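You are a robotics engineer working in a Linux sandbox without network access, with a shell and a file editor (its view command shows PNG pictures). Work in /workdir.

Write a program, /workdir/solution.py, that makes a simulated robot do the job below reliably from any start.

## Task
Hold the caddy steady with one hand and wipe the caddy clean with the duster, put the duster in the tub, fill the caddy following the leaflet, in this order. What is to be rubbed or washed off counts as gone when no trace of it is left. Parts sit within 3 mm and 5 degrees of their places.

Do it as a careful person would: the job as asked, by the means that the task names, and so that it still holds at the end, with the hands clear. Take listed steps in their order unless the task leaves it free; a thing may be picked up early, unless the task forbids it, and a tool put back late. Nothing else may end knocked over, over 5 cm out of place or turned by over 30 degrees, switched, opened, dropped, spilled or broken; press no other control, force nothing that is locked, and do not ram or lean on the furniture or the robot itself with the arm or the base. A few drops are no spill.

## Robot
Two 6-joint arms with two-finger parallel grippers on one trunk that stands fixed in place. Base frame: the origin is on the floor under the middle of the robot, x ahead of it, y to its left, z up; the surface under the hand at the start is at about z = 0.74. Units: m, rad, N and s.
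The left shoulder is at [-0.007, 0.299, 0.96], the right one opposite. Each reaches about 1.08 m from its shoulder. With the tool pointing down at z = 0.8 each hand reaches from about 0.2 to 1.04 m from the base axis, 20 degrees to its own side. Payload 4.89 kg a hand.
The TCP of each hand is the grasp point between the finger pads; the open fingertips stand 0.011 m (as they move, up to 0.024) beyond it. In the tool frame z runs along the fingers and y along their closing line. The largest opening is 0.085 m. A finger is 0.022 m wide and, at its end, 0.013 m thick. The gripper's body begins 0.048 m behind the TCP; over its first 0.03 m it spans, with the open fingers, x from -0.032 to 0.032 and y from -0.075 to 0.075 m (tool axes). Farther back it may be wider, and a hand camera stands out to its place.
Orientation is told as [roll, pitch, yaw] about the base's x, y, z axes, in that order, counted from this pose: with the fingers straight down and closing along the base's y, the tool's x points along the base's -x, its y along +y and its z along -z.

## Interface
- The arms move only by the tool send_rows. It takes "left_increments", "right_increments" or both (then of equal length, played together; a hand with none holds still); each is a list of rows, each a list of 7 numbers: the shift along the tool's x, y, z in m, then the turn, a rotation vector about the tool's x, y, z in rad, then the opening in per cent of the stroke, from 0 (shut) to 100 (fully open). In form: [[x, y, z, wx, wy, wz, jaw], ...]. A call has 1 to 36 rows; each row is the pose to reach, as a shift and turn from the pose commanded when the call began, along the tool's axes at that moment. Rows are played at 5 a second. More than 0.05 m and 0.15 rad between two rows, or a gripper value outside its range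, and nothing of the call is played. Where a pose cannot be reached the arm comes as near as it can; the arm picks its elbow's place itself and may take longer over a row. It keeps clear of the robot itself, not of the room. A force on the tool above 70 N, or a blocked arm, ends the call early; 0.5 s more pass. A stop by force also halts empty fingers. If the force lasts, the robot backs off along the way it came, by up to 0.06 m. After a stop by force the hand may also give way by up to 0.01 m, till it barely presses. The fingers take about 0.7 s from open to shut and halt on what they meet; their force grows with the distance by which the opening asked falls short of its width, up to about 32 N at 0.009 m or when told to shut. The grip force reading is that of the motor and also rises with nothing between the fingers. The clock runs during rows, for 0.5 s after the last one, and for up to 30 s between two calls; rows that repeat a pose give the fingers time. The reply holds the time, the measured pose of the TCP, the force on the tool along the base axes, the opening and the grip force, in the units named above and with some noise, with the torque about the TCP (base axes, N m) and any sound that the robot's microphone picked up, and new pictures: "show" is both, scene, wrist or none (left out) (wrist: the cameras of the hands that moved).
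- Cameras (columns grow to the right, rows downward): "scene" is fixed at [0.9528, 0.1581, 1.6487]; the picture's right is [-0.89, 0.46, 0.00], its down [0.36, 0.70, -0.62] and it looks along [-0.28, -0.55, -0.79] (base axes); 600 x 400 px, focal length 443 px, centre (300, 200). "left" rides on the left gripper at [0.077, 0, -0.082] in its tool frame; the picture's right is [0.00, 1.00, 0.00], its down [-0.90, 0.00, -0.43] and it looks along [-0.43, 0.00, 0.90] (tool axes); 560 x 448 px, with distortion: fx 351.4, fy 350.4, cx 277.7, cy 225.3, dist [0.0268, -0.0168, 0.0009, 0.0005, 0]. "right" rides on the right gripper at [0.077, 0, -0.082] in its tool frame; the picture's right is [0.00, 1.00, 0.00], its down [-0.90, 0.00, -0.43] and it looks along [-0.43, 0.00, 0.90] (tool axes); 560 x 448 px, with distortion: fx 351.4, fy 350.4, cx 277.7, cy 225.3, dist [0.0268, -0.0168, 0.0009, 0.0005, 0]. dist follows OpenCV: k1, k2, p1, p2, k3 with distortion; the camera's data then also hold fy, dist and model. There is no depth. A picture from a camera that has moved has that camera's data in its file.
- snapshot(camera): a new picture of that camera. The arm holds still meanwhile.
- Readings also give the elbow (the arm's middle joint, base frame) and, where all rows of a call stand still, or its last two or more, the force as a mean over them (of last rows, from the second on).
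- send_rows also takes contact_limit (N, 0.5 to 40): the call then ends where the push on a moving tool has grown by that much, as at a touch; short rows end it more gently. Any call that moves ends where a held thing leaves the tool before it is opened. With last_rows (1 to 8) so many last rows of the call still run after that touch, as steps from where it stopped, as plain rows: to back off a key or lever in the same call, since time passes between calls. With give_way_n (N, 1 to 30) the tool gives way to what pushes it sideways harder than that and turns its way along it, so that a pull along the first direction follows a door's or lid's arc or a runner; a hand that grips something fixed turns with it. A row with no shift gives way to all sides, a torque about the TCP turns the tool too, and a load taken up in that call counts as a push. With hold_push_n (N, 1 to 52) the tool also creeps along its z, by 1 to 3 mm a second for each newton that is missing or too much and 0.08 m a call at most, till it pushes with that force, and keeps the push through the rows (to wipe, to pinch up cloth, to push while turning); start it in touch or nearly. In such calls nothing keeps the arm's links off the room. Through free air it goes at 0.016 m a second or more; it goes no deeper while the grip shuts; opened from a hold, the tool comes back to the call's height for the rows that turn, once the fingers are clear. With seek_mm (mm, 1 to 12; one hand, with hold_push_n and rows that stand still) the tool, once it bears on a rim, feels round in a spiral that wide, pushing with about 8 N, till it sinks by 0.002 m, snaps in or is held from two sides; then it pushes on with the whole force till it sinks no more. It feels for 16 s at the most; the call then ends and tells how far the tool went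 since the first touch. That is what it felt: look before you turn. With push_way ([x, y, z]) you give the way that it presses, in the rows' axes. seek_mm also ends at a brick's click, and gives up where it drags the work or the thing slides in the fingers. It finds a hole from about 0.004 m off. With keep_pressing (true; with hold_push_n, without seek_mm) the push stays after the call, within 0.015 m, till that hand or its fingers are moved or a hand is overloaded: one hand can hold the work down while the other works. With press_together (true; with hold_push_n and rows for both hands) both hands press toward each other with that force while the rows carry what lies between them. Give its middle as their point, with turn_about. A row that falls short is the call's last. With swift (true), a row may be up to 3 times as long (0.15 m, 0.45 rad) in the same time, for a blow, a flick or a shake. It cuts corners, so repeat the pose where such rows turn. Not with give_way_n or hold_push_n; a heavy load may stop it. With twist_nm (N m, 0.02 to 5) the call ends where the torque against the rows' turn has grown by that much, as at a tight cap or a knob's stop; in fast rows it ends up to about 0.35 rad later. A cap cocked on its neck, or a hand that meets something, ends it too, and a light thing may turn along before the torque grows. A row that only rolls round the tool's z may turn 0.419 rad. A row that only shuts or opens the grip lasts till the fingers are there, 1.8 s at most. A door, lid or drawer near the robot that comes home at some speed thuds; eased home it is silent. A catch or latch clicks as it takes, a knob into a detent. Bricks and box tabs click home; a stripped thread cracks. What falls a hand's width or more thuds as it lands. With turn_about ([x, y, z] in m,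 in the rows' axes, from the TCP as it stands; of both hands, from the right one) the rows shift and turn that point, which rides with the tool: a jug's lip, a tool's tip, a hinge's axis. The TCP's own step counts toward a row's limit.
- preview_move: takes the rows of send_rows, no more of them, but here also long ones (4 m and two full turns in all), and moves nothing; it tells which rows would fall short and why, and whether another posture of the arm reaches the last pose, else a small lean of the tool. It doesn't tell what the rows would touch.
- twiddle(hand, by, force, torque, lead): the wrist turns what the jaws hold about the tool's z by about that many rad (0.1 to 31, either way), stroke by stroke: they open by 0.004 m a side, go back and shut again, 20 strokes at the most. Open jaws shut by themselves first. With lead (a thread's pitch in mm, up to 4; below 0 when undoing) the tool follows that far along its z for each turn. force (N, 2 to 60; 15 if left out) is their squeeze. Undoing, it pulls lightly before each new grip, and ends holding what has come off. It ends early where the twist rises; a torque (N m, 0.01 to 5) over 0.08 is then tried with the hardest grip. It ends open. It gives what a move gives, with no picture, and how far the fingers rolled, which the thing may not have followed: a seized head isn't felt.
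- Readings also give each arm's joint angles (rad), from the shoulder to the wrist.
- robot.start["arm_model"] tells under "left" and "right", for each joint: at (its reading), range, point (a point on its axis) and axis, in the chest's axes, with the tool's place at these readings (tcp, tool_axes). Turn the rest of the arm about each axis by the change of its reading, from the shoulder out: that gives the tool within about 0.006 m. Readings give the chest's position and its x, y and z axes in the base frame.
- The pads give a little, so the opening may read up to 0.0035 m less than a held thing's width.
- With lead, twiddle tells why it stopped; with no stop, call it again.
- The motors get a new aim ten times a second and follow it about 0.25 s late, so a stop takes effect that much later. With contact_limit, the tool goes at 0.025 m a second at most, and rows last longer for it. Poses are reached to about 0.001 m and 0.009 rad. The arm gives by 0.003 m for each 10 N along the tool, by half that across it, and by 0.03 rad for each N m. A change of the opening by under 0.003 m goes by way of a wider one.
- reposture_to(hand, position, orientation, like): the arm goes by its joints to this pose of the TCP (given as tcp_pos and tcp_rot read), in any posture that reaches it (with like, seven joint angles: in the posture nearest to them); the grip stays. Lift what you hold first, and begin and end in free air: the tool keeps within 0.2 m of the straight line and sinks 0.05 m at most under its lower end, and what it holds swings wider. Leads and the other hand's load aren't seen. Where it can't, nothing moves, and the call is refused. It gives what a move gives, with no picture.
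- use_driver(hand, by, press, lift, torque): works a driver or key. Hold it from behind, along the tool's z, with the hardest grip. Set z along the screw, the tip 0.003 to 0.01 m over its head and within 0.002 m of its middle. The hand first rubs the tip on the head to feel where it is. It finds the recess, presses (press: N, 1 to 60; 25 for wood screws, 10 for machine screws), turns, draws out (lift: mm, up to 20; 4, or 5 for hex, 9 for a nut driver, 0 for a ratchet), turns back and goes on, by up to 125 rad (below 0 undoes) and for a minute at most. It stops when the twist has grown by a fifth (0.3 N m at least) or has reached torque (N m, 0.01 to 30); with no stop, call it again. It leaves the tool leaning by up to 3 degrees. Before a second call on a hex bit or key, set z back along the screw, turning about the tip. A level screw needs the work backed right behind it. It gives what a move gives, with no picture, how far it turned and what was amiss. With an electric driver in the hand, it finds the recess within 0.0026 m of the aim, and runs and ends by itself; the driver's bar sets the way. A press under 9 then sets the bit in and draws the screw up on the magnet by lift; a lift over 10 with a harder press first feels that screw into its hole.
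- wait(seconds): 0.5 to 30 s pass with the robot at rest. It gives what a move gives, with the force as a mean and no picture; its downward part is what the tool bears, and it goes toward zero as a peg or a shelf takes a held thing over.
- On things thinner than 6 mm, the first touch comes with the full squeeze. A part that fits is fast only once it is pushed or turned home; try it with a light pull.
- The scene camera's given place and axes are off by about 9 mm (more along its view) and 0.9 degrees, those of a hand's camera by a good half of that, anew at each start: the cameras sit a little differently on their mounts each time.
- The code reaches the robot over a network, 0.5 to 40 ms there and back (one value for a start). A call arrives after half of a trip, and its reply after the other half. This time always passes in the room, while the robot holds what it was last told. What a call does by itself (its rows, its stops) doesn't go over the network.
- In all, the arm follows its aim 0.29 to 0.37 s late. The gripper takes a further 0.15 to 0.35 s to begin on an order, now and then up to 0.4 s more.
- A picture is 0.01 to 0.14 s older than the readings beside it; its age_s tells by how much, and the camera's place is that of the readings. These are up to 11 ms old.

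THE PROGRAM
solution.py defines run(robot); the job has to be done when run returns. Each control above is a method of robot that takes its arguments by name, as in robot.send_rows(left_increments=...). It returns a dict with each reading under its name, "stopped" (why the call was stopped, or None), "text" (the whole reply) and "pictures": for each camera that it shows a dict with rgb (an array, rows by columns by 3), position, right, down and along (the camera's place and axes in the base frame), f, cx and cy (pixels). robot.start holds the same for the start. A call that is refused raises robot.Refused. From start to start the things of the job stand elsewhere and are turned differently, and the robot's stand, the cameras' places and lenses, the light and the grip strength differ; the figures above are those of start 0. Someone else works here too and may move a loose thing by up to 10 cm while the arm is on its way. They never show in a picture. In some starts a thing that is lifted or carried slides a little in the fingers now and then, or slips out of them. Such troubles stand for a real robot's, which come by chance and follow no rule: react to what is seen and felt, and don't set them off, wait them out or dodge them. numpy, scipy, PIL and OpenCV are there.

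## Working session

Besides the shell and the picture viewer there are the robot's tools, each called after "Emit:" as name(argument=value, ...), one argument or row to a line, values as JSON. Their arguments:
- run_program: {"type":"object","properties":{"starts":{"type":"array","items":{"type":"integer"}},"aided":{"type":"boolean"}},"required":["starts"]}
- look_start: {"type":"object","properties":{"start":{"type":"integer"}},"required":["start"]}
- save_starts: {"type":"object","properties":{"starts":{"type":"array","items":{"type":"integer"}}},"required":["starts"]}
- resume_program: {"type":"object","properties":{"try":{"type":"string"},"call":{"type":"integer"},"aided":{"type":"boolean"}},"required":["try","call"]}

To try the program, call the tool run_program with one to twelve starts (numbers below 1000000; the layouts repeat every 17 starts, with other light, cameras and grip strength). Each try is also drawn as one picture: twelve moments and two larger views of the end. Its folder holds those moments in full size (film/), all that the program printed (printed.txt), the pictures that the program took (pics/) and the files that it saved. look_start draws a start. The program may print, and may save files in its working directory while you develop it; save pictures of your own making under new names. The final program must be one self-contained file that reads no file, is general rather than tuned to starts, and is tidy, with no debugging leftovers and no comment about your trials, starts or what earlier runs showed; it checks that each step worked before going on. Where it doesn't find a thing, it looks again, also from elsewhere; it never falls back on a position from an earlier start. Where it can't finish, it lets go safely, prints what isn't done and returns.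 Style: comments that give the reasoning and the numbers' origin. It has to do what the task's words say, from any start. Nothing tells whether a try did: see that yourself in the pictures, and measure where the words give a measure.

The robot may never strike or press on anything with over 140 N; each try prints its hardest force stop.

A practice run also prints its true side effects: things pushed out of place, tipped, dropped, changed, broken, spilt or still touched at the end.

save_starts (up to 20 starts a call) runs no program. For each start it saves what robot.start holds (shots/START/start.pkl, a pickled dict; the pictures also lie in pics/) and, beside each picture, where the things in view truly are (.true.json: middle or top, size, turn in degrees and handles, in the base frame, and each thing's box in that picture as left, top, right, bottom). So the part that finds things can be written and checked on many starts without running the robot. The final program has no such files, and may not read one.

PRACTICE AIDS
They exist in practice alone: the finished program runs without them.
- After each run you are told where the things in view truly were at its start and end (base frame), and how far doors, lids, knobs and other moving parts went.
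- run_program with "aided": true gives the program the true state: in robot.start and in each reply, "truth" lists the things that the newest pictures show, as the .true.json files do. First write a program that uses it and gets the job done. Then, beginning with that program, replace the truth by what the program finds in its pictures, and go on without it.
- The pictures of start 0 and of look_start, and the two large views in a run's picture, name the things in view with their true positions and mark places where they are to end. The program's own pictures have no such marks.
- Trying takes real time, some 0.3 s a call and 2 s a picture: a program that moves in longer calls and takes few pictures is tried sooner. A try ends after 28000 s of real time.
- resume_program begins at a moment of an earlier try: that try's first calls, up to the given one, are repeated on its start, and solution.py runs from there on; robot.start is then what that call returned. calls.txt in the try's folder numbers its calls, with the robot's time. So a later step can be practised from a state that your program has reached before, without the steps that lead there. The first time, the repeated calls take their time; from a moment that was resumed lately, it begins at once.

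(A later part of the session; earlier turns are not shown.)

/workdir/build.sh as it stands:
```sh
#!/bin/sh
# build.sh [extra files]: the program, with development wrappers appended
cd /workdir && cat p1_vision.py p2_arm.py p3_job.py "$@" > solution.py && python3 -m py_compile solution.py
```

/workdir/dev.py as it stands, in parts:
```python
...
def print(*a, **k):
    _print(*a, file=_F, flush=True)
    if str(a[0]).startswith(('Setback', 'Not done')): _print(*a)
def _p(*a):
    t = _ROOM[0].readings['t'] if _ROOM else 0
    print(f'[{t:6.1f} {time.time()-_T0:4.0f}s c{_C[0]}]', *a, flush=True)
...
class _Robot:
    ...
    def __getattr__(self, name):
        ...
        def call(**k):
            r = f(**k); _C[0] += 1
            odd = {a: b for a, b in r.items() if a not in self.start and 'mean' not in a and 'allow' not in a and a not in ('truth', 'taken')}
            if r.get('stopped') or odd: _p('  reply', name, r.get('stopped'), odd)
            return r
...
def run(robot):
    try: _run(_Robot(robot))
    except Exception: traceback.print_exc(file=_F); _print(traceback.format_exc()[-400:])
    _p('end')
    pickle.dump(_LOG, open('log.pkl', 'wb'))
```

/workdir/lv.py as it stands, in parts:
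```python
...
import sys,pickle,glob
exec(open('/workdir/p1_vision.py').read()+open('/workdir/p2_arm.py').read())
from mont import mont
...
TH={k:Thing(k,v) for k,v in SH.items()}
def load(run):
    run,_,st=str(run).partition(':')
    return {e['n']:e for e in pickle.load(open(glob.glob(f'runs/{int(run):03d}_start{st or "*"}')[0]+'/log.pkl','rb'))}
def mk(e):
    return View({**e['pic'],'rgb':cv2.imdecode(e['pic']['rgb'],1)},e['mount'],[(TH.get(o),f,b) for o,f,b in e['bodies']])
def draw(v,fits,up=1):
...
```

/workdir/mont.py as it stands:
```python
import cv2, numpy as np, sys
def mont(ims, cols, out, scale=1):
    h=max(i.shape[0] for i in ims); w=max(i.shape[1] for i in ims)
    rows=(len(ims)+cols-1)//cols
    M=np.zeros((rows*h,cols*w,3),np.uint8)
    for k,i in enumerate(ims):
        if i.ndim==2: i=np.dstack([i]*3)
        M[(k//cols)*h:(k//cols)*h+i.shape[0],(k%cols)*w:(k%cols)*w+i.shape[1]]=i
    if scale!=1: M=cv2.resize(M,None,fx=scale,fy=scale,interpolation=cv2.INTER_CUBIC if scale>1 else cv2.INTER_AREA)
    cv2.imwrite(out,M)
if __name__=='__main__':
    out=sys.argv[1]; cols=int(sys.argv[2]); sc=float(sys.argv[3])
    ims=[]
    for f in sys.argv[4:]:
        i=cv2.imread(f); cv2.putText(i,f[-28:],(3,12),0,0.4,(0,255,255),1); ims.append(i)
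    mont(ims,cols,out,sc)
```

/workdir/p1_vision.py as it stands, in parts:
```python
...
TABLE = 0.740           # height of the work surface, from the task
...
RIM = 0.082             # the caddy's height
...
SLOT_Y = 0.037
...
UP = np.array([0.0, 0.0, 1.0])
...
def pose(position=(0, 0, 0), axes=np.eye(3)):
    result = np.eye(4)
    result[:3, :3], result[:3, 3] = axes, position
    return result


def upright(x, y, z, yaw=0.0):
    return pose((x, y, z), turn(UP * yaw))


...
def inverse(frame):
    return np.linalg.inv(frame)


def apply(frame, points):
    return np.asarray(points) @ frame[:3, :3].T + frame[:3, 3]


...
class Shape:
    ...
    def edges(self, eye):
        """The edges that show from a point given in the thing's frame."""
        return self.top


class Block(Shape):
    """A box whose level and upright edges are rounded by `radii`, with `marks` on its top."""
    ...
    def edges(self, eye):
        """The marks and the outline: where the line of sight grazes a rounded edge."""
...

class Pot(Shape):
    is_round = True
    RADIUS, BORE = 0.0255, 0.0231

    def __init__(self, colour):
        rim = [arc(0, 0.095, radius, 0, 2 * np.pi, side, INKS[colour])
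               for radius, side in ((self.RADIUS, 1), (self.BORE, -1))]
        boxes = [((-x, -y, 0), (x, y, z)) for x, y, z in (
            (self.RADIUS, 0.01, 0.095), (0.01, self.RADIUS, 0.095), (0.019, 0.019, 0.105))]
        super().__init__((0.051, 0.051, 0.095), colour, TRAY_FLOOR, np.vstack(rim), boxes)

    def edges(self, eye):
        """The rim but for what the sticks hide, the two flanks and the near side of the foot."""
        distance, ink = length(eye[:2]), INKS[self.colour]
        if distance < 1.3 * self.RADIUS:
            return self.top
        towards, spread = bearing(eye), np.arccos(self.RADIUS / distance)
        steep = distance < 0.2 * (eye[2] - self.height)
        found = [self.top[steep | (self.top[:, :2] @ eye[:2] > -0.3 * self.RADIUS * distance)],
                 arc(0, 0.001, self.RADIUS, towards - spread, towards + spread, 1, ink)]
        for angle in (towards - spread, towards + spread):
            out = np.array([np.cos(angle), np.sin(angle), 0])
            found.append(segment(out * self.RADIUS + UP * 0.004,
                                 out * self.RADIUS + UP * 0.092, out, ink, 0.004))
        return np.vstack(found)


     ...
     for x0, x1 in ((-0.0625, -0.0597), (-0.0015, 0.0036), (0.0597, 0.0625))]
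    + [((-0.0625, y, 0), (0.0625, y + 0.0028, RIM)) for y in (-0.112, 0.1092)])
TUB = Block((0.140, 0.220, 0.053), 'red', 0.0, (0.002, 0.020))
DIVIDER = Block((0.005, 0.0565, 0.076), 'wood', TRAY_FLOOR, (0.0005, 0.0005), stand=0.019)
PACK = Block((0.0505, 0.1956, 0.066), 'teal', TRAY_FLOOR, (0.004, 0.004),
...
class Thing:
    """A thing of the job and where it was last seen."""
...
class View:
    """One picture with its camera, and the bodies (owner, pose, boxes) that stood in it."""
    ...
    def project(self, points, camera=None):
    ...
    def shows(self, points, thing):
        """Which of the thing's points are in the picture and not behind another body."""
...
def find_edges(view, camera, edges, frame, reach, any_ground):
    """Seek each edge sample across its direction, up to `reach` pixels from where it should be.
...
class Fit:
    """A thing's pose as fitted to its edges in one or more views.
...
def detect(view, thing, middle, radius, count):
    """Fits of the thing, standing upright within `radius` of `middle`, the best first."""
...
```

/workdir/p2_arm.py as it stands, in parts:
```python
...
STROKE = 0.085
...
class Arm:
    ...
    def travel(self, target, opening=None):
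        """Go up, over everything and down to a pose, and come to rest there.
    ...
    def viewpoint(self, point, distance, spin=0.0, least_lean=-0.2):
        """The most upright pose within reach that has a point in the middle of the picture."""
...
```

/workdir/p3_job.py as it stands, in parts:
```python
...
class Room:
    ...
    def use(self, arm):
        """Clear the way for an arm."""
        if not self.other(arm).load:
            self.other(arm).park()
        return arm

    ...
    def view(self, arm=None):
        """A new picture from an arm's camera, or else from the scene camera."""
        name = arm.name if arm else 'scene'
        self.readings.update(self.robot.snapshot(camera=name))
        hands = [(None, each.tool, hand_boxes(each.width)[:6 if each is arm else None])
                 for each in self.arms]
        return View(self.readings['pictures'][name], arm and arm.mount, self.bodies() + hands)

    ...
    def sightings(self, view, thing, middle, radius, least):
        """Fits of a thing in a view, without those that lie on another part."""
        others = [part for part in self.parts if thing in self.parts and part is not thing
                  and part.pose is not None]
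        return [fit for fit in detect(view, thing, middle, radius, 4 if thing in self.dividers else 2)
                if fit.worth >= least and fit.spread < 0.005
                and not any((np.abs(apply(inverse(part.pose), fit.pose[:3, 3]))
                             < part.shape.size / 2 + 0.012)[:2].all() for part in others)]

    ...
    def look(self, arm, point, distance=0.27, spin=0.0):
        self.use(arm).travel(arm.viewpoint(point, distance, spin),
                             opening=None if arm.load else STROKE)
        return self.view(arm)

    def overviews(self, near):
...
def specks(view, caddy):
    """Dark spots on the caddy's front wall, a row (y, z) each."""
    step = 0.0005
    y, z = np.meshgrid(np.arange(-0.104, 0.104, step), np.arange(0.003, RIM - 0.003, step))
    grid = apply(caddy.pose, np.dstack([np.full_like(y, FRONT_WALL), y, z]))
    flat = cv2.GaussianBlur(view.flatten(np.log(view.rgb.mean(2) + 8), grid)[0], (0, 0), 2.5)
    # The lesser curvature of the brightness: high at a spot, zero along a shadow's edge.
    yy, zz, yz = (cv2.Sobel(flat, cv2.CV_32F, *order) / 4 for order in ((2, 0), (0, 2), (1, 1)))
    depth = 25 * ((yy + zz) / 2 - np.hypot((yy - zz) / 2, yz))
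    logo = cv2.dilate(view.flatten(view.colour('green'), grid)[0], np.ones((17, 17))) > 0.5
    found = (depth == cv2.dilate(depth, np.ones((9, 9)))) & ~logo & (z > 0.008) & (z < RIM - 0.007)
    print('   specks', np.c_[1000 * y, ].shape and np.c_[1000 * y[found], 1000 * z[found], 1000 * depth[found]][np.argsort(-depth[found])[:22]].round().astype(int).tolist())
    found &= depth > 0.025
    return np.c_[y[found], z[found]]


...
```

```bash
cd /workdir; cat > t14.py <<'E'
from lv import *
L=load('13:1'); ims=[]
T=upright(0.923,0.450,TABLE,np.radians(1))
for n in (11,13,14): ims.append(draw(mk(L[n]),[('tub',T,(0,255,0))]))
L=load('13:16')
for n,e in L.items():
    if any(f[0]=='tub' for f in e['fits']) and n>1: print(n,[(f[1],round(f[4],2)) for f in e['fits']])
ims.append(draw(mk(L[11]),[('tub',upright(0.978,-0.329,TABLE,np.radians(-44)),(0,255,0))]))
E
grep -n "recognise\|stayed" runs/013_start16/log.txt | head -12 | cut -c1-150; echo "for n in (15,18): ims.append(draw(mk(L[n]),[]))
mont(ims,3,'my/a.png',1)" >> t14.py; python3 t14.py
```

```text
8:[  17.1   26s c4]   fit v2 recognise caddy (698.6 -345.3 736.7 | -0.2 0.1 -54.3) d (-3.0 -7.2 -3.3 | -0.2 0.1 -0.7) sup 0.27 sh 1.00 col 1.00 w 0.27
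25:[  83.6  108s c28]   fit v11 recognise tub (990.3 -337.2 740.0 | 0.0 0.0 -44.2) d (-9.3 -3.5 0.0 | 0.0 0.0 -0.4) sup 0.00 sh 1.00 col 0.73 w 0.00 s
29:[  88.2  116s c32]   fit v13 recognise tub (978.5 -329.5 740.0 | 0.0 0.0 -44.2) d (-0.4 -1.9 0.0 | 0.0 0.0 0.0) sup 0.79 sh 1.00 col 1.00 w 0.79 sp
32:[  95.2  126s c37]   fit v16 caddy_stayed caddy (687.2 -335.0 740.0 | 0.0 0.0 -54.0) d (1.3 0.0 0.0 | 0.0 0.0 0.3) sup 0.88 sh 0.71 col 1.00 w 0.88
40:[ 132.4  240s c53]   fit v20 caddy_stayed caddy (687.4 -334.3 740.0 | 0.0 0.0 -54.2) d (-0.4 0.6 0.0 | 0.0 0.0 -0.2) sup 0.91 sh 0.64 col 1.00 w 0.
53:[ 178.1  524s c72]   fit v21 caddy_stayed caddy (687.3 -335.3 740.0 | 0.0 0.0 -53.8) d (0.7 -0.7 0.0 | 0.0 0.0 0.3) sup 1.00 sh 0.73 col 1.00 w 1.0
61:[ 200.2  600s c81]   fit v22 recognise tub (978.2 -329.1 740.0 | 0.0 0.0 -44.3) d (-0.4 0.1 0.0 | 0.0 0.0 -0.0) sup 0.63 sh 1.00 col 1.00 w 0.63 sp
69:[ 223.7  716s c94]   fit v26 recognise tub (977.5 -328.5 740.0 | 0.0 0.0 -44.1) d (-0.9 -0.0 0.0 | 0.0 0.0 0.2) sup 0.26 sh 0.28 col 0.26 w 0.17 sp
74:[ 238.6  790s c101]   fit v27 recognise tub (978.6 -329.6 740.0 | 0.0 0.0 -44.2) d (0.6 -0.0 -0.0 | 0.0 0.0 0.1) sup 0.79 sh 1.00 col 1.00 w 0.79 s
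79:[ 242.7  795s c103]   fit v28 recognise tissue pack (547.7 -597.3 745.0 | 0.0 0.0 -42.1) d (1.1 -3.9 0.0 | 0.0 0.0 -0.5) sup 0.00 sh 1.00 col 0.34 
80:[ 242.7  795s c103]   fit v28 recognise tissue pack (547.7 -597.3 744.4 | 0.0 0.0 -42.1) d (1.1 -3.9 -0.6 | 0.0 0.0 -0.6) sup 0.00 sh 1.00 col 0.34
82:[ 245.4  799s c105]   fit v29 recognise lid (489.2 -535.8 752.5 | 0.0 0.0 -42.6) d (8.4 -3.7 0.0 | 0.0 0.0 -1.2) sup 0.32 sh 1.00 col 0.30 w 0.23 s
11 [('recognise', np.float64(0.0)), ('detect', np.float64(0.5)), ('detect', np.float64(0.42))]
12 [('detect', np.float64(0.88)), ('detect', np.float64(0.52))]
13 [('recognise', np.float64(0.79))]
22 [('recognise', np.float64(0.63))]
26 [('recognise', np.float64(0.17)), ('detect', np.float64(0.24)), ('detect', np.float64(0.0))]
27 [('recognise', np.float64(0.79))]
```

View /workdir/my/a.png

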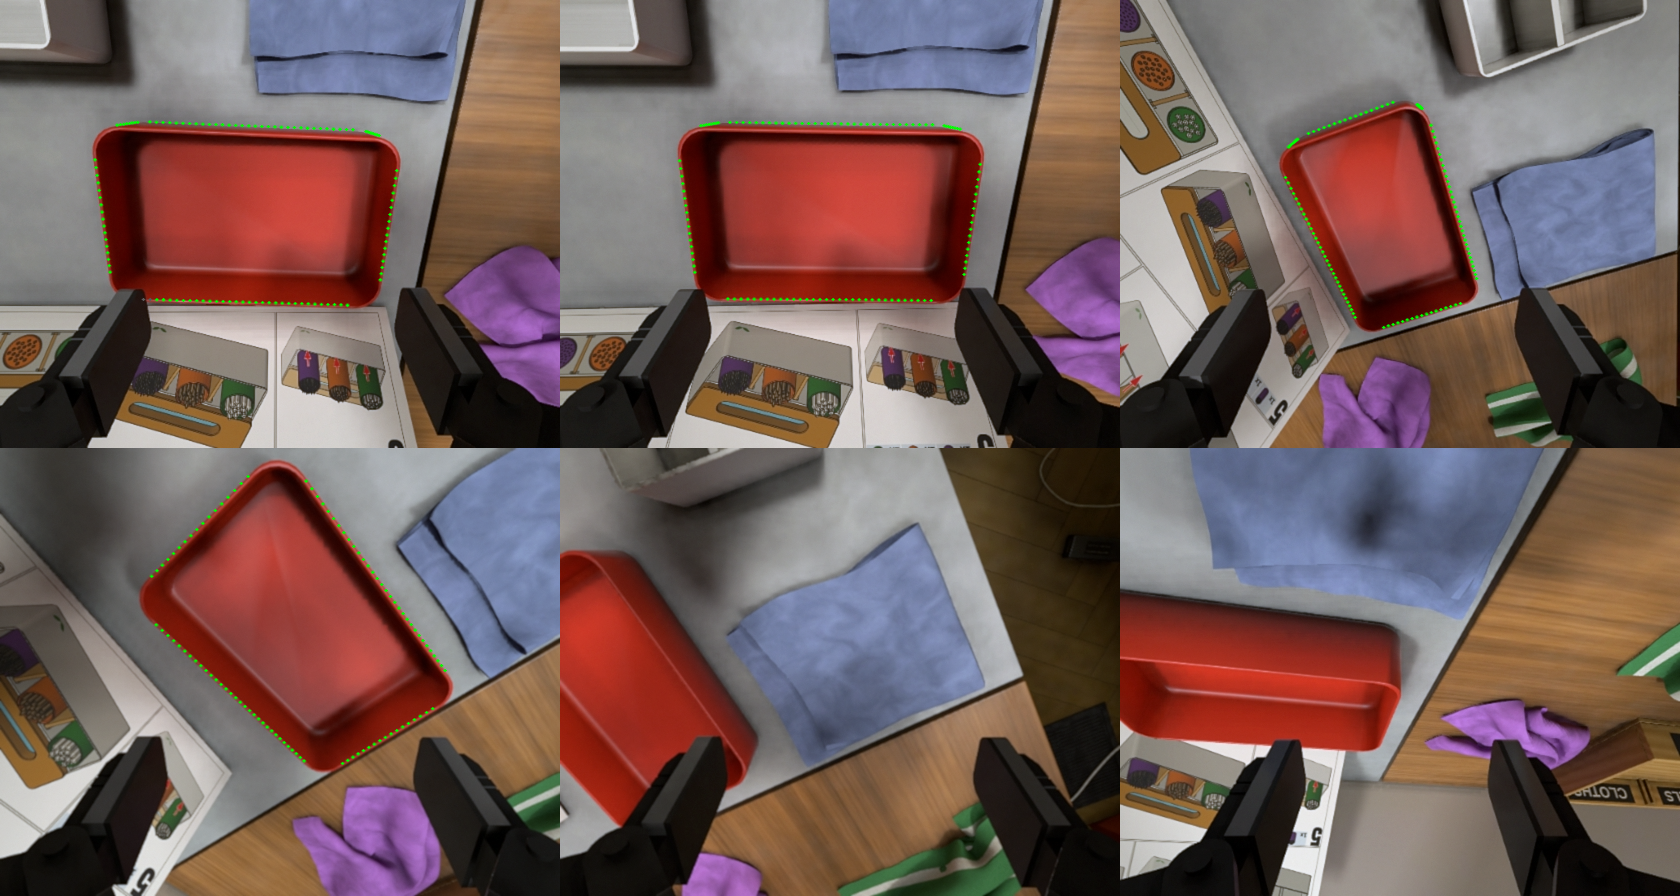

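```bash
cd /workdir; cat > t15.py <<'E'
from lv import *
for run,T,ns in (('13:1',upright(0.923,0.450,TABLE,np.radians(1)),(11,12,13,14,15,16,17)),('13:16',upright(0.978,-0.329,TABLE,np.radians(-44)),(11,12,13,22,27))):
    L=load(run); vs=[mk(L[n]) for n in ns]
    for v in vs: v.bodies=[b for b in v.bodies if b[0] is not TH['tub']]
    out=[]
    for sx,sy,h in product((0.140,0.142,0.143,0.144),(0.219,0.220,0.222,0.224),(0.052,0.054,0.056)):
        th=Thing('tub',Block((sx,sy,h),'red',0,(0.002,0.02))); sh=th.shape
        f=Block.edges
        sh.edges=lambda eye,sh=sh:(lambda e:e[(e[:,2]>0.03)&(abs(e[:,5])<0.5)])(f(sh,eye))
        F=[Fit([v],th,T,(0.01,0.01,0,0,0,0.1),reach=6) for v in vs]
        out.append((round(np.mean([x.support for x in F]),2),sx,sy,h,[round(x.support,2) for x in F]))
    for o in sorted(out,reverse=True)[:4]: print(run,o[:4],np.array(o[4]))
    # residuals per side
    th=Thing('tub',Block((0.140,0.220,0.053),'red',0,(0.002,0.02)))
    for v,n in zip(vs,ns):
        e=th.shape.edges((inverse(T)@v.camera)[:3,3]); px,nr,ok=find_edges(v,v.camera,e,T,8,False); P=apply(T,e[:,:3])
        ok&=v.shows(P,th); r=((px-v.project(P))*nr).sum(1)*np.linalg.norm(P-v.camera[:3,3],axis=1)/v.focal[0]*1000
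        keys=[(tuple(np.abs(x[3:6]).round()),tuple(np.sign(x[:2].round(3))*(np.abs(x[3:5])<0.5)),'top' if x[2]>0.03 else 'foot') for x in e]
        print(n,[(k[1],k[2],round(float(np.median(r[ok&np.array([q==k for q in keys])])),1)) for k in sorted(set(keys)) if k[0][2]==0 and (ok&np.array([q==k for q in keys])).any()].__repr__().replace('np.float64','').replace('(','').replace('.0)','').replace("'",''))
E
python3 t15.py
```

```text
13:1 (np.float64(1.0), 0.143, 0.224, 0.052) [1. 1. 1. 1. 1. 1. 1.]
13:1 (np.float64(1.0), 0.142, 0.224, 0.052) [1. 1. 1. 1. 1. 1. 1.]
13:1 (np.float64(1.0), 0.142, 0.222, 0.054) [1. 1. 1. 1. 1. 1. 1.]
13:1 (np.float64(1.0), 0.14, 0.222, 0.054) [1.   1.   1.   0.97 1.   1.   1.  ]
11 [-1, -0), foot, -3.5), 1, -0), top, 2.7), -0, -1), top, 1.4), -0, 1), top, 1.9)]
12 [-1, -0), foot, -4.5), 1, -0), top, 2, -0, -1), top, 0.9), -0, 1), top, 1.5)]
13 [-1, -0), foot, -3.1), 1, -0), top, 2.7), -0, -1), top, 1, -0, 1), top, 2.2)]
14 [-1, -0), top, -0.4), 1, -0), top, 2, -0, -1), foot, -5.1), -0, 1), top, 2.6)]
15 [-1, -0), foot, -2.9), 1, -0), top, 2.4), -0, -1), top, 0.9), -0, 1), top, 2.4)]
16 [-1, -0), top, -0.5), 1, -0), top, 1.9), -0, -1), top, 1.7), -0, 1), foot, -0.7)]
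17 [-1, -0), foot, -3.4), 1, -0), top, 2.4), -0, -1), top, 0.9), -0, 1), top, 2.2)]
13:16 (np.float64(1.0), 0.143, 0.224, 0.052) [1. 1. 1. 1. 1.]
13:16 (np.float64(1.0), 0.142, 0.224, 0.052) [1. 1. 1. 1. 1.]
13:16 (np.float64(1.0), 0.142, 0.222, 0.054) [0.99 1.   1.   1.   1.  ]
13:16 (np.float64(1.0), 0.14, 0.22, 0.056) [1. 1. 1. 1. 1.]
11 [-1, -0), top, 0.3), 1, -0), top, 1.3), -0, -1), top, 0.1), -0, 1), top, 2.6)]
12 [-1, -0), foot, -1, 1, -0), top, 1.1), -0, -1), foot, -1.9), -0, 1), top, 1.9)]
13 [-1, -0), foot, -0.6), 1, -0), top, 1.4), -0, -1), top, -0, -0, 1), top, 2.5)]
22 [-1, -0), foot, -0.2), 1, -0), top, 1.4), -0, -1), top, -0, -0, 1), top, 2.3)]
27 [-1, -0), foot, -0.7), 1, -0), top, 1.3), -0, -1), top, 0, -0, 1), top, 1.9)]
```

```bash
cd /workdir; tail -12 runs/013_start1/log.txt | cut -c1-330; tail -5 runs/013_start1/calls.txt; grep -n "locate\|confirm" runs/013_start16/log.txt | sed -n 8,14p; sed -n 79,95p runs/013_start16/log.txt | cut -c1-200; cat t8.py | head -30
```

```text
[ 384.3  497s c174] confirm tub 
[ 387.8  501s c176]   fit v82 recognise tub (925.6 449.0 740.0 | 0.0 0.0 0.7) d (-0.1 -1.4 0.0 | 0.0 0.0 -0.1) sup 0.40 sh 0.99 col 1.00 w 0.40 sp 0.19
[ 387.8  501s c176]   sight v82 tub
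[ 392.3  506s c178]   sight v83 tub (897.9 447.3 740.0 | 0.0 0.0 0.7) 0.73
[ 392.3  506s c178] confirm tub 
[ 397.3  511s c180]   fit v84 recognise tub (891.2 449.7 740.0 | 0.0 0.0 -1.1) d (-6.7 2.5 0.0 | 0.0 0.0 -1.8) sup 0.32 sh 0.99 col 0.62 w 0.32 sp 0.34
[ 397.3  511s c180]   sight v84 tub
[ 405.9  521s c183]   sight v85 tub
[ 410.1  527s c185]   sight v86 tub
Setback: the right arm was stopped: out of reach
Not done: wipe the caddy, put the duster in the tub, find the parts, put in the divider, put in the divider, put in the tissue pack, put in the lid, put in the purple pot, put in the orange pot, put in the green pot
[ 418.9  534s c187] end
183 405.9 s snapshot
184 410.1 s send_rows
185 410.1 s snapshot
186 414.3 s send_rows
187 418.9 s send_rows
77:[ 238.6  790s c101] locate tissue pack
78:[ 238.6  790s c101] confirm tissue pack 
88:[ 245.4  800s c105] locate green pot 
91:[ 253.3  810s c109] confirm green pot 
95:[ 259.8  820s c113] locate divider
96:[ 259.8  820s c113] confirm divider 
119:[ 296.3  865s c134] locate divider
[ 242.7  795s c103]   fit v28 recognise tissue pack (547.7 -597.3 745.0 | 0.0 0.0 -42.1) d (1.1 -3.9 0.0 | 0.0 0.0 -0.5) sup 0.00 sh 1.00 col 0.34 w 0.00 sp 0.33
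[ 242.7  795s c103]   fit v28 recognise tissue pack (547.7 -597.3 744.4 | 0.0 0.0 -42.1) d (1.1 -3.9 -0.6 | 0.0 0.0 -0.6) sup 0.00 sh 1.00 col 0.34 w 0.00 sp 0.83
[ 242.7  795s c103]   sight v28 tissue pack (527.6 -579.2 745.0 | 0.0 0.0 -42.2) 0.67
[ 245.4  799s c105]   fit v29 recognise lid (489.2 -535.8 752.5 | 0.0 0.0 -42.6) d (8.4 -3.7 0.0 | 0.0 0.0 -1.2) sup 0.32 sh 1.00 col 0.30 w 0.23 sp 0.24
[ 245.4  799s c105]   fit v29 recognise lid (487.8 -536.6 755.7 | 0.0 0.0 -42.6) d (7.9 -5.3 3.2 | 0.0 0.0 -1.2) sup 0.35 sh 1.00 col 0.31 w 0.24 sp 1.06
[ 245.4  799s c105]   sight v29 lid (460.5 -517.9 752.5 | 0.0 0.0 -42.3) 0.99
[ 245.4  800s c105]   sight v29 purple pot (607.7 -656.9 745.0 | 0.0 0.0 -47.3) 0.67
[ 245.4  800s c105]   sight v29 orange pot (669.5 -593.3 745.0 | 0.0 0.0 -38.2) 0.73
[ 245.4  800s c105]   sight v29 green pot
[ 245.4  800s c105] locate green pot 
[ 249.1  804s c107]   sight v30 green pot
[ 253.3  810s c109]   sight v31 green pot (546.3 -720.4 745.0 | 0.0 0.0 -52.9) 0.88
[ 253.3  810s c109] confirm green pot 
[ 257.5  815s c111]   fit v32 recognise green pot (546.3 -720.3 745.0 | 0.0 0.0 -52.9) d (-0.1 0.0 0.0 | 0.0 0.0 -0.0) sup 0.88 sh 1.00 col 1.00 w 0.88 sp 0.15
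[ 259.8  819s c113]   sight v33 divider (691.5 -678.8 745.0 | 0.0 0.0 -44.6) 1.00 (631.9 -741.0 745.0 | 0.0 0.0 -43.9) 0.98
[ 259.8  820s c113]   sight v33 divider (631.9 -741.0 745.0 | 0.0 0.0 -43.9) 0.98
[ 259.8  820s c113] locate divider
from lv import *
ims=[]
def top(v,C):
    y,x=np.meshgrid(np.arange(0.116,-0.116,-0.0004),np.arange(0.067,-0.067,-0.0004))
    g=apply(C,np.dstack([x,y,np.full_like(y,RIM)])); im,ok=v.flatten(v.rgb,g)
    return np.clip(im*150/v.grey,0,255).astype(np.uint8)[:,:,::-1].copy()
for run,ns in (('9:4',(2,3,4,5,6,10)),('9:0',(2,3,6))):
    L=load(run)
    for n in ns:
        v=mk(L[n]); f=max([f for f in L[n]['fits'] if f[0]=='caddy' and f[1]!='calibrate'],key=lambda f:f[4])
        ims.append(top(v,f[3])); cv2.putText(ims[-1],f'{run} {n}',(30,34),0,.5,(0,0,255),1)
mont(ims,3,'my/a.png',1)
```

```bash
cd /workdir; python3 - <<'E'
def rep(a,b,cnt=1):
    global s
    assert s.count(a)>=1,a
    s=s.replace(a,b,cnt)
s=open('p1_vision.py').read()
rep('''class Pot(Shape):''','''class Tub(Block):
    def edges(self, eye):
        """Only the rim's part of the outline, for the walls taper."""
        found = super().edges(eye)
        return found[(found[:, 2] > self.height / 2) & (found[:, 5] == 0)]


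class Pot(Shape):''')
rep("TUB = Block((0.140, 0.220, 0.053), 'red'","TUB = Tub((0.142, 0.222, 0.054), 'red'")
rep('''    + [((-0.0625, y, 0), (0.0625, y + 0.0028, RIM)) for y in (-0.112, 0.1092)])''','''    + [((-0.0625, y, 0), (0.0625, y + 0.0028, RIM)) for y in (-0.112, 0.1092)]
    + [((x, y - 0.0055, 0), (x + 0.004, y + 0.0055, 0.078))     # the ribs that form the slots
       for x, y in product((-0.0597, -0.0055), (-SLOT_Y, SLOT_Y))])''')
open('p1_vision.py','w').write(s)
s=open('p3_job.py').read()
rep('''        self.use(arm).travel(arm.viewpoint(point, distance, spin),
                             opening=None if arm.load else STROKE)
        return self.view(arm)
''','''        try:
            self.use(arm).travel(arm.viewpoint(point, distance, spin), STROKE)
        except Setback:
            if self.readings['stopped']:    # falling short only gives another viewpoint
                raise
        return self.view(arm)
''')
rep("depth > 0.025","depth > 0.04")
open('p3_job.py','w').write(s)
s=open('dev.py').read()
rep("    _p('end')\n","""    _p('end')
    r = robot.snapshot(camera='scene')
    if 'truth' in r:
        tr = r['truth'] + robot.snapshot(camera='left')['truth']; room = _ROOM[0]
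        c = [t for t in tr if t['name'] == 'caddy']
        if c:
            C = upright(*c[0]['centre'][:2], TABLE, np.radians(c[0]['yaw'] + 90)); out = []
            for part in room.parts:
                g = apply(part.goal, UP * part.shape.height / 2)
                key = {'divider': 'divider', 'tissue pack': 'pack', 'lid': 'lid', 'purple pot': 'tooth', 'orange pot': 'stirrer', 'green pot': 'sugar'}[part.name]
                e = [apply(inverse(C), t['centre']) - g for t in tr if key in t['name'] and 'centre' in t]
                if e: out.append('%s %.1f %.1f %.0f' % (key, *(1000 * min(e, key=length))))
            print('truth errors', '; '.join(out))
""")
rep("odd = {a: b for a, b in r.items() if a not in self.start and 'mean' not in a and 'allow' not in a and a not in ('truth', 'taken')}","odd = [a[:40] for a in r if a not in self.start and 'mean' not in a and 'allow' not in a and a not in ('truth', 'taken') and 'stopped' not in a]")
rep("r.get('stopped'), odd)","str(r.get('stopped'))[:110], odd)")
open('dev.py','w').write(s)
E
cat > t16.py <<'E'
from lv import *
import json
for s in range(17):
    st=pickle.load(open(f'shots/{s}/start.pkl','rb')); v=View(st['pictures']['scene'])
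    f=detect(v,Thing('tub',TUB),np.array([0.7,0.0]),0.8,2)
    print(s,[(x.pose[:2,3].round(3).tolist(),round(float(x.worth),2),round(1000*x.spread,1)) for x in f])
L=load('13:1')
for n in range(11,18):
    v=mk(L[n]); f=detect(v,TH['tub'],np.array([0.93,0.46]),0.14,2); print(n,[(x.pose[:2,3].round(3).tolist(),round(float(x.worth),2)) for x in f])
E
python3 t16.py; ./build.sh dev.py
```

```text
0 [([0.962, -0.32], 1.0, np.float64(4.7)), ([0.988, -0.293], 0.84, np.float64(4.7))]
1 [([0.915, 0.459], 1.0, np.float64(6.1)), ([0.912, 0.45], 1.0, np.float64(6.1))]
2 [([0.91, 0.483], 1.0, np.float64(5.6)), ([0.907, 0.475], 1.0, np.float64(5.6))]
3 [([0.904, 0.408], 1.0, np.float64(6.2)), ([0.907, 0.416], 1.0, np.float64(6.3))]
4 [([0.934, 0.464], 1.0, np.float64(4.5)), ([0.933, 0.512], 0.81, np.float64(4.6))]
5 [([0.917, 0.46], 1.0, np.float64(4.4)), ([0.915, 0.456], 1.0, np.float64(4.4))]
6 [([0.907, 0.45], 1.0, np.float64(4.6)), ([0.906, 0.497], 0.88, np.float64(4.7))]
7 [([0.906, 0.471], 1.0, np.float64(5.0)), ([0.904, 0.466], 1.0, np.float64(5.1))]
8 [([0.899, 0.439], 1.0, np.float64(4.7)), ([0.9, 0.437], 1.0, np.float64(4.7))]
9 [([0.988, -0.346], 1.0, np.float64(4.6)), ([1.017, -0.312], 0.81, np.float64(4.7))]
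10 [([0.907, 0.49], 1.0, np.float64(4.7)), ([0.903, 0.48], 1.0, np.float64(4.7))]
11 [([0.914, 0.458], 1.0, np.float64(4.6)), ([0.915, 0.506], 0.81, np.float64(4.6))]
12 [([0.918, 0.47], 1.0, np.float64(4.6)), ([0.914, 0.474], 1.0, np.float64(4.6))]
13 [([0.89, 0.432], 1.0, np.float64(5.1)), ([0.887, 0.425], 1.0, np.float64(5.2))]
14 [([0.901, 0.502], 1.0, np.float64(5.3)), ([0.902, 0.504], 1.0, np.float64(5.8))]
15 [([0.893, 0.434], 1.0, np.float64(4.3)), ([0.889, 0.429], 1.0, np.float64(4.5))]
16 [([0.999, -0.335], 1.0, np.float64(4.8)), ([0.999, -0.337], 1.0, np.float64(4.8))]
11 [([0.924, 0.45], 1.0), ([0.924, 0.483], 0.63)]
12 [([0.924, 0.45], 1.0), ([0.923, 0.479], 0.64)]
13 [([0.924, 0.451], 1.0), ([0.924, 0.48], 0.66)]
14 [([0.924, 0.451], 1.0), ([0.941, 0.451], 0.6)]
15 [([0.924, 0.451], 1.0), ([0.924, 0.48], 0.63)]
16 [([0.924, 0.45], 1.0), ([0.94, 0.45], 0.62)]
17 [([0.924, 0.451], 1.0), ([0.924, 0.48], 0.65)]
```

```bash
cd /workdir; sed -i 's/if fit.worth >= least and fit.spread < 0.005/if fit.worth >= least and fit.spread < 0.008/' p3_job.py; ./build.sh dev.py
```

```text
(no output)
```

Emit:
run_program(
  starts=[1,2,3,5,7,8,9,10,11,12,13,14],
  aided=true,
)

```text
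start 1: the program ran to its end; ended at 612 s after 283 calls; force stops 0; side effects: none; picture: runs/014_start1/film.png
truly, at the start (base frame, m): caddy middle [0.752, 0.224, 0.781], turned -88.0 degrees; duster middle [0.724, 0.524, 0.747]; duster tub top [0.923, 0.45, 0.744], turned -89.0 degrees; pocket divider middle [0.963, 0.008, 0.783], turned -90.0 degrees; pocket divider middle [0.963, -0.078, 0.783], turned -90.0 degrees; tissue pack middle [0.776, -0.035, 0.778], turned -89.0 degrees; slotted lid middle [0.685, -0.036, 0.76], turned -89.0 degrees; sugar pot middle [0.888, -0.124, 0.797], turned -90.0 degrees; stirrer pot middle [0.886, 0.052, 0.797], turned -90.0 degrees; toothpick pot middle [0.887, -0.036, 0.797], turned -90.0 degrees; tissue tray middle [0.729, -0.036, 0.746], turned -89.0 degrees
truly, at the end (base frame, m): caddy middle [0.754, 0.224, 0.781], turned -88.0 degrees; duster middle [0.93, 0.444, 0.769]; pocket divider middle [0.723, 0.26, 0.782], turned 2.0 degrees; pocket divider middle [0.724, 0.186, 0.782], turned 2.0 degrees; tissue pack middle [0.785, 0.224, 0.777], turned -88.0 degrees; slotted lid middle [0.785, 0.224, 0.823], turned -88.0 degrees; sugar pot middle [0.721, 0.298, 0.796], turned -88.0 degrees; stirrer pot middle [0.724, 0.223, 0.796], turned -88.0 degrees; toothpick pot middle [0.724, 0.148, 0.796], turned -88.0 degrees
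Setback: the divider does not sit in its place

start 2: the program ran to its end; ended at 662 s after 290 calls; force stops 0; side effects: none; picture: runs/014_start2/film.png
truly, at the start (base frame, m): caddy middle [0.741, 0.253, 0.781], turned -103.0 degrees; duster middle [0.724, 0.524, 0.747]; duster tub top [0.922, 0.483, 0.744], turned -94.0 degrees; pocket divider middle [0.953, 0.008, 0.783], turned -90.0 degrees; pocket divider middle [0.953, -0.078, 0.783], turned -90.0 degrees; tissue pack middle [0.777, -0.035, 0.778], turned -90.0 degrees; slotted lid middle [0.686, -0.035, 0.76], turned -90.0 degrees; sugar pot middle [0.877, -0.123, 0.797], turned -90.0 degrees; stirrer pot middle [0.877, 0.053, 0.797], turned -90.0 degrees; toothpick pot middle [0.877, -0.035, 0.797], turned -90.0 degrees; tissue tray middle [0.73, -0.035, 0.746], turned -90.0 degrees
truly, at the end (base frame, m): caddy middle [0.739, 0.253, 0.781], turned -103.0 degrees; duster middle [0.929, 0.48, 0.768]; pocket divider middle [0.718, 0.295, 0.782], turned -13.0 degrees; pocket divider middle [0.701, 0.223, 0.782], turned -13.0 degrees; tissue pack middle [0.77, 0.247, 0.777], turned -103.0 degrees; slotted lid middle [0.769, 0.246, 0.823], turned -103.0 degrees; sugar pot middle [0.725, 0.332, 0.796], turned -102.0 degrees; stirrer pot middle [0.708, 0.261, 0.796], turned -103.0 degrees; toothpick pot middle [0.693, 0.187, 0.796], turned -103.0 degrees
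Setback: the green pot is not where it was
Setback: the green pot is not where it was
Setback: the green pot is not where it was

start 3: the program ran to its end; ended at 431 s after 193 calls; force stops 0; side effects: none; picture: runs/014_start3/film.png
truly, at the start (base frame, m): caddy middle [0.748, 0.259, 0.781], turned -92.0 degrees; duster middle [0.724, 0.524, 0.747]; duster tub top [0.91, 0.463, 0.744], turned -89.0 degrees; pocket divider middle [0.962, 0.016, 0.783], turned -92.0 degrees; pocket divider middle [0.958, -0.07, 0.783], turned -92.0 degrees; tissue pack middle [0.777, -0.035, 0.778], turned -90.0 degrees; slotted lid middle [0.686, -0.035, 0.76], turned -90.0 degrees; sugar pot middle [0.881, -0.112, 0.797], turned -92.0 degrees; stirrer pot middle [0.888, 0.064, 0.797], turned -92.0 degrees; toothpick pot middle [0.884, -0.024, 0.797], turned -92.0 degrees; tissue tray middle [0.73, -0.035, 0.746], turned -90.0 degrees; tub middle [0.91, 0.463, 0.767], turned -89.0 degrees; tea towel middle [0.754, 0.812, 0.758]
truly, at the end (base frame, m): caddy middle [0.748, 0.259, 0.781], turned -92.0 degrees; duster middle [0.914, 0.466, 0.768]; pocket divider middle [0.962, 0.016, 0.783], turned -92.0 degrees; pocket divider middle [0.717, 0.222, 0.782], turned -2.0 degrees; tissue pack middle [0.777, -0.035, 0.778], turned -90.0 degrees; slotted lid middle [0.686, -0.035, 0.76], turned -90.0 degrees; sugar pot middle [0.881, -0.112, 0.797], turned -92.0 degrees; stirrer pot middle [0.888, 0.064, 0.797], turned -92.0 degrees; toothpick pot middle [0.884, -0.024, 0.797], turned -92.0 degrees
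Setback: the divider does not sit in its place
Setback: the divider does not sit in its place
Setback: the divider does not sit in its place
Setback: the divider does not sit in its place
Not done: put in the divider, put in the divider, put in the tissue pack, put in the lid, put in the purple pot, put in the orange pot, put in the green pot

start 5: the program ran to its end; ended at 410 s after 191 calls; force stops 0; side effects: none; picture: runs/014_start5/film.png
truly, at the start (base frame, m): caddy middle [0.726, 0.27, 0.781], turned -102.0 degrees; duster middle [0.724, 0.524, 0.747]; duster tub top [0.906, 0.471, 0.744], turned -90.0 degrees; pocket divider middle [0.953, 0.008, 0.783], turned -90.0 degrees; pocket divider middle [0.953, -0.078, 0.783], turned -90.0 degrees; tissue pack middle [0.777, -0.035, 0.778], turned -90.0 degrees; slotted lid middle [0.686, -0.035, 0.76], turned -90.0 degrees; sugar pot middle [0.877, -0.123, 0.797], turned -90.0 degrees; stirrer pot middle [0.877, 0.053, 0.797], turned -90.0 degrees; toothpick pot middle [0.877, -0.035, 0.797], turned -90.0 degrees
truly, at the end (base frame, m): caddy middle [0.727, 0.27, 0.781], turned -101.0 degrees; duster middle [0.909, 0.47, 0.77]; pocket divider middle [0.953, 0.008, 0.783], turned -90.0 degrees; pocket divider middle [0.69, 0.239, 0.782], turned -11.0 degrees; tissue pack middle [0.777, -0.035, 0.778], turned -90.0 degrees; slotted lid middle [0.686, -0.035, 0.76], turned -90.0 degrees; sugar pot middle [0.877, -0.123, 0.797], turned -90.0 degrees; stirrer pot middle [0.877, 0.053, 0.797], turned -90.0 degrees; toothpick pot middle [0.877, -0.035, 0.797], turned -90.0 degrees
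Setback: the divider does not sit in its place
Setback: the divider does not sit in its place
Setback: the divider does not sit in its place
Setback: the divider does not sit in its place
Not done: put in the divider, put in the divider, put in the tissue pack, put in the lid, put in the purple pot, put in the orange pot, put in the green pot

start 7: the program ran to its end; ended at 428 s after 193 calls; force stops 0; side effects: none; picture: runs/014_start7/film.png
truly, at the start (base frame, m): caddy middle [0.728, 0.244, 0.781], turned -73.0 degrees; duster middle [0.724, 0.524, 0.747]; duster tub top [0.915, 0.483, 0.744], turned -91.0 degrees; pocket divider middle [0.953, 0.008, 0.783], turned -90.0 degrees; pocket divider middle [0.953, -0.078, 0.783], turned -90.0 degrees; tissue pack middle [0.777, -0.035, 0.778], turned -90.0 degrees; slotted lid middle [0.686, -0.035, 0.76], turned -90.0 degrees; sugar pot middle [0.877, -0.123, 0.797], turned -90.0 degrees; stirrer pot middle [0.877, 0.053, 0.797], turned -90.0 degrees; toothpick pot middle [0.877, -0.035, 0.797], turned -90.0 degrees; tissue tray middle [0.73, -0.035, 0.746], turned -90.0 degrees
truly, at the end (base frame, m): caddy middle [0.726, 0.243, 0.781], turned -73.0 degrees; duster middle [0.918, 0.476, 0.768]; pocket divider middle [0.953, 0.008, 0.783], turned -90.0 degrees; pocket divider middle [0.708, 0.199, 0.782], turned 17.0 degrees; tissue pack middle [0.777, -0.035, 0.778], turned -90.0 degrees; slotted lid middle [0.686, -0.035, 0.76], turned -90.0 degrees; sugar pot middle [0.877, -0.123, 0.797], turned -90.0 degrees; stirrer pot middle [0.877, 0.053, 0.797], turned -90.0 degrees; toothpick pot middle [0.877, -0.035, 0.797], turned -90.0 degrees
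Setback: the divider does not sit in its place
Setback: the divider does not sit in its place
Setback: the divider does not sit in its place
Setback: the divider does not sit in its place
Not done: put in the divider, put in the divider, put in the tissue pack, put in the lid, put in the purple pot, put in the orange pot, put in the green pot

start 8: the program ran to its end; ended at 583 s after 260 calls; force stops 0; side effects: none; picture: runs/014_start8/film.png
truly, at the start (base frame, m): caddy middle [0.745, 0.276, 0.781], turned -83.0 degrees; duster middle [0.724, 0.524, 0.747]; duster tub top [0.911, 0.448, 0.744], turned -88.0 degrees; pocket divider middle [0.953, 0.008, 0.783], turned -90.0 degrees; pocket divider middle [0.953, -0.078, 0.783], turned -90.0 degrees; tissue pack middle [0.777, -0.035, 0.778], turned -90.0 degrees; slotted lid middle [0.686, -0.035, 0.76], turned -90.0 degrees; sugar pot middle [0.877, -0.123, 0.797], turned -90.0 degrees; stirrer pot middle [0.877, 0.053, 0.797], turned -90.0 degrees; toothpick pot middle [0.877, -0.035, 0.797], turned -90.0 degrees; tub middle [0.911, 0.448, 0.767], turned -88.0 degrees
truly, at the end (base frame, m): caddy middle [0.744, 0.276, 0.781], turned -83.0 degrees; duster middle [0.905, 0.453, 0.769]; pocket divider middle [0.709, 0.309, 0.782], turned 7.0 degrees; pocket divider middle [0.718, 0.235, 0.782], turned 7.0 degrees; tissue pack middle [0.776, 0.281, 0.777], turned -83.0 degrees; slotted lid middle [0.776, 0.28, 0.823], turned -83.0 degrees; sugar pot middle [0.704, 0.345, 0.796], turned -83.0 degrees; stirrer pot middle [0.713, 0.272, 0.796], turned -82.0 degrees; toothpick pot middle [0.722, 0.198, 0.796], turned -82.0 degrees

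start 9: the program ran to its end; ended at 631 s after 303 calls; force stops 0; side effects: none; picture: runs/014_start9/film.png
truly, at the start (base frame, m): caddy middle [0.704, -0.332, 0.781], turned -137.0 degrees; duster middle [0.883, -0.141, 0.747]; duster tub top [0.975, -0.316, 0.744], turned -131.0 degrees; pocket divider middle [0.68, -0.668, 0.783], turned -135.0 degrees; pocket divider middle [0.619, -0.729, 0.783], turned -135.0 degrees; tissue pack middle [0.525, -0.574, 0.778], turned -135.0 degrees; slotted lid middle [0.461, -0.51, 0.76], turned -135.0 degrees; sugar pot middle [0.533, -0.707, 0.797], turned -135.0 degrees; stirrer pot middle [0.658, -0.582, 0.797], turned -135.0 degrees; toothpick pot middle [0.596, -0.645, 0.797], turned -135.0 degrees; tissue tray middle [0.492, -0.541, 0.746], turned -135.0 degrees; pot tray middle [0.615, -0.664, 0.75], turned -135.0 degrees
truly, at the end (base frame, m): caddy middle [0.705, -0.333, 0.781], turned -137.0 degrees; duster middle [0.977, -0.325, 0.768]; duster tub top [0.976, -0.316, 0.744], turned -131.0 degrees; pocket divider middle [0.711, -0.286, 0.782], turned -47.0 degrees; pocket divider middle [0.657, -0.337, 0.782], turned -47.0 degrees; tissue pack middle [0.725, -0.356, 0.777], turned -137.0 degrees; slotted lid middle [0.726, -0.356, 0.823], turned -137.0 degrees; sugar pot middle [0.533, -0.707, 0.797], turned -135.0 degrees; stirrer pot middle [0.703, -0.466, 0.766], turned 136.0 degrees; toothpick pot middle [0.629, -0.362, 0.796], turned -137.0 degrees; tissue tray middle [0.492, -0.541, 0.746], turned -135.0 degrees; pot tray middle [0.615, -0.664, 0.75], turned -135.0 degrees
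Setback: the orange pot slipped out of the right hand
Setback: the orange pot was not found
Setback: the orange pot was not found
Setback: the orange pot was not found
Not done: put in the orange pot, put in the green pot

start 10: the program ran to its end; ended at 423 s after 195 calls; force stops 0; side effects: none; picture: runs/014_start10/film.png
truly, at the start (base frame, m): caddy middle [0.756, 0.244, 0.781], turned -92.0 degrees; duster middle [0.724, 0.524, 0.747]; duster tub top [0.914, 0.464, 0.744], turned -93.0 degrees; pocket divider middle [0.961, 0.007, 0.783], turned -90.0 degrees; pocket divider middle [0.962, -0.079, 0.783], turned -90.0 degrees; tissue pack middle [0.777, -0.035, 0.778], turned -90.0 degrees; slotted lid middle [0.686, -0.035, 0.76], turned -90.0 degrees; sugar pot middle [0.886, -0.125, 0.797], turned -90.0 degrees; stirrer pot middle [0.885, 0.051, 0.797], turned -90.0 degrees; toothpick pot middle [0.886, -0.037, 0.797], turned -90.0 degrees
truly, at the end (base frame, m): caddy middle [0.756, 0.244, 0.781], turned -92.0 degrees; duster middle [0.919, 0.454, 0.768]; pocket divider middle [0.961, 0.007, 0.783], turned -90.0 degrees; pocket divider middle [0.725, 0.208, 0.782], turned -2.0 degrees; tissue pack middle [0.777, -0.035, 0.778], turned -90.0 degrees; slotted lid middle [0.686, -0.035, 0.76], turned -90.0 degrees; sugar pot middle [0.886, -0.125, 0.797], turned -90.0 degrees; stirrer pot middle [0.885, 0.051, 0.797], turned -90.0 degrees; toothpick pot middle [0.885, -0.037, 0.797], turned -90.0 degrees
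Setback: the divider does not sit in its place
Setback: the divider does not sit in its place
Setback: the divider does not sit in its place
Setback: the divider does not sit in its place
Not done: put in the divider, put in the divider, put in the tissue pack, put in the lid, put in the purple pot, put in the orange pot, put in the green pot

start 11: the program ran to its end; ended at 571 s after 256 calls; force stops 0; side effects: none; picture: runs/014_start11/film.png
truly, at the start (base frame, m): caddy middle [0.732, 0.267, 0.781], turned -107.0 degrees; duster middle [0.724, 0.524, 0.747]; duster tub top [0.92, 0.455, 0.744], turned -90.0 degrees; pocket divider middle [0.953, 0.008, 0.783], turned -90.0 degrees; pocket divider middle [0.953, -0.078, 0.783], turned -90.0 degrees; tissue pack middle [0.777, -0.035, 0.778], turned -90.0 degrees; slotted lid middle [0.686, -0.035, 0.76], turned -90.0 degrees; sugar pot middle [0.877, -0.123, 0.797], turned -90.0 degrees; stirrer pot middle [0.877, 0.053, 0.797], turned -90.0 degrees; toothpick pot middle [0.877, -0.035, 0.797], turned -90.0 degrees; tissue tray middle [0.73, -0.035, 0.746], turned -90.0 degrees
truly, at the end (base frame, m): caddy middle [0.734, 0.266, 0.781], turned -107.0 degrees; duster middle [0.922, 0.451, 0.767]; pocket divider middle [0.715, 0.31, 0.782], turned -17.0 degrees; pocket divider middle [0.693, 0.24, 0.782], turned -17.0 degrees; tissue pack middle [0.764, 0.257, 0.777], turned -107.0 degrees; slotted lid middle [0.764, 0.256, 0.823], turned -107.0 degrees; sugar pot middle [0.726, 0.347, 0.796], turned -107.0 degrees; stirrer pot middle [0.704, 0.275, 0.796], turned -107.0 degrees; toothpick pot middle [0.682, 0.205, 0.796], turned -100.0 degrees

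start 12: the program ran to its end; ended at 573 s after 264 calls; force stops 0; side effects: none; picture: runs/014_start12/film.png
truly, at the start (base frame, m): caddy middle [0.737, 0.249, 0.781], turned -70.0 degrees; duster middle [0.724, 0.524, 0.747]; duster tub top [0.923, 0.452, 0.744], turned -90.0 degrees; pocket divider middle [0.953, 0.008, 0.783], turned -90.0 degrees; pocket divider middle [0.953, -0.078, 0.783], turned -90.0 degrees; tissue pack middle [0.777, -0.035, 0.778], turned -90.0 degrees; slotted lid middle [0.686, -0.035, 0.76], turned -90.0 degrees; sugar pot middle [0.877, -0.123, 0.797], turned -90.0 degrees; stirrer pot middle [0.877, 0.053, 0.797], turned -90.0 degrees; toothpick pot middle [0.877, -0.035, 0.797], turned -90.0 degrees; tissue tray middle [0.73, -0.035, 0.746], turned -90.0 degrees
truly, at the end (base frame, m): caddy middle [0.739, 0.249, 0.781], turned -71.0 degrees; duster middle [0.93, 0.451, 0.77]; duster tub top [0.923, 0.452, 0.744], turned -90.0 degrees; pocket divider middle [0.698, 0.274, 0.782], turned -161.0 degrees; tissue pack middle [0.768, 0.259, 0.777], turned -71.0 degrees; slotted lid middle [0.768, 0.259, 0.823], turned -71.0 degrees; sugar pot middle [0.684, 0.308, 0.796], turned -70.0 degrees; stirrer pot middle [0.709, 0.239, 0.796], turned -70.0 degrees; toothpick pot middle [0.734, 0.169, 0.796], turned -70.0 degrees

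start 13: the program ran to its end; ended at 554 s after 257 calls; force stops 0; side effects: none; picture: runs/014_start13/film.png
truly, at the start (base frame, m): caddy middle [0.726, 0.26, 0.781], turned -102.0 degrees; duster middle [0.724, 0.524, 0.747]; duster tub top [0.903, 0.461, 0.744], turned -91.0 degrees; pocket divider middle [0.953, 0.008, 0.783], turned -90.0 degrees; pocket divider middle [0.953, -0.078, 0.783], turned -90.0 degrees; tissue pack middle [0.777, -0.035, 0.778], turned -90.0 degrees; slotted lid middle [0.686, -0.035, 0.76], turned -90.0 degrees; sugar pot middle [0.877, -0.123, 0.797], turned -90.0 degrees; stirrer pot middle [0.877, 0.053, 0.797], turned -90.0 degrees; toothpick pot middle [0.877, -0.035, 0.797], turned -90.0 degrees
truly, at the end (base frame, m): caddy middle [0.725, 0.259, 0.781], turned -101.0 degrees; duster middle [0.908, 0.46, 0.768]; tissue pack middle [0.756, 0.252, 0.777], turned -101.0 degrees; slotted lid middle [0.756, 0.253, 0.823], turned -101.0 degrees; sugar pot middle [0.707, 0.336, 0.796], turned -101.0 degrees; stirrer pot middle [0.695, 0.264, 0.796], turned -101.0 degrees; toothpick pot middle [0.679, 0.192, 0.796], turned -101.0 degrees

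start 14: the program ran to its end; ended at 423 s after 191 calls; force stops 0; side effects: none; picture: runs/014_start14/film.png
truly, at the start (base frame, m): caddy middle [0.735, 0.232, 0.781], turned -97.0 degrees; duster middle [0.724, 0.524, 0.747]; duster tub top [0.917, 0.484, 0.744], turned -87.0 degrees; pocket divider middle [0.953, 0.008, 0.783], turned -90.0 degrees; pocket divider middle [0.953, -0.078, 0.783], turned -90.0 degrees; tissue pack middle [0.777, -0.035, 0.778], turned -90.0 degrees; slotted lid middle [0.686, -0.035, 0.76], turned -90.0 degrees; sugar pot middle [0.877, -0.123, 0.797], turned -90.0 degrees; stirrer pot middle [0.877, 0.053, 0.797], turned -90.0 degrees; toothpick pot middle [0.877, -0.035, 0.797], turned -90.0 degrees
truly, at the end (base frame, m): caddy middle [0.737, 0.231, 0.781], turned -97.0 degrees; duster middle [0.925, 0.477, 0.768]; pocket divider middle [0.953, 0.008, 0.783], turned -90.0 degrees; pocket divider middle [0.702, 0.198, 0.782], turned -7.0 degrees; tissue pack middle [0.777, -0.035, 0.778], turned -90.0 degrees; slotted lid middle [0.686, -0.035, 0.76], turned -90.0 degrees; sugar pot middle [0.877, -0.123, 0.797], turned -90.0 degrees; stirrer pot middle [0.877, 0.053, 0.797], turned -90.0 degrees; toothpick pot middle [0.877, -0.035, 0.797], turned -90.0 degrees
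Setback: the divider does not sit in its place
Setback: the divider does not sit in its place
Setback: the divider does not sit in its place
Setback: the divider does not sit in its place
Not done: put in the divider, put in the divider, put in the tissue pack, put in the lid, put in the purple pot, put in the orange pot, put in the green pot
```

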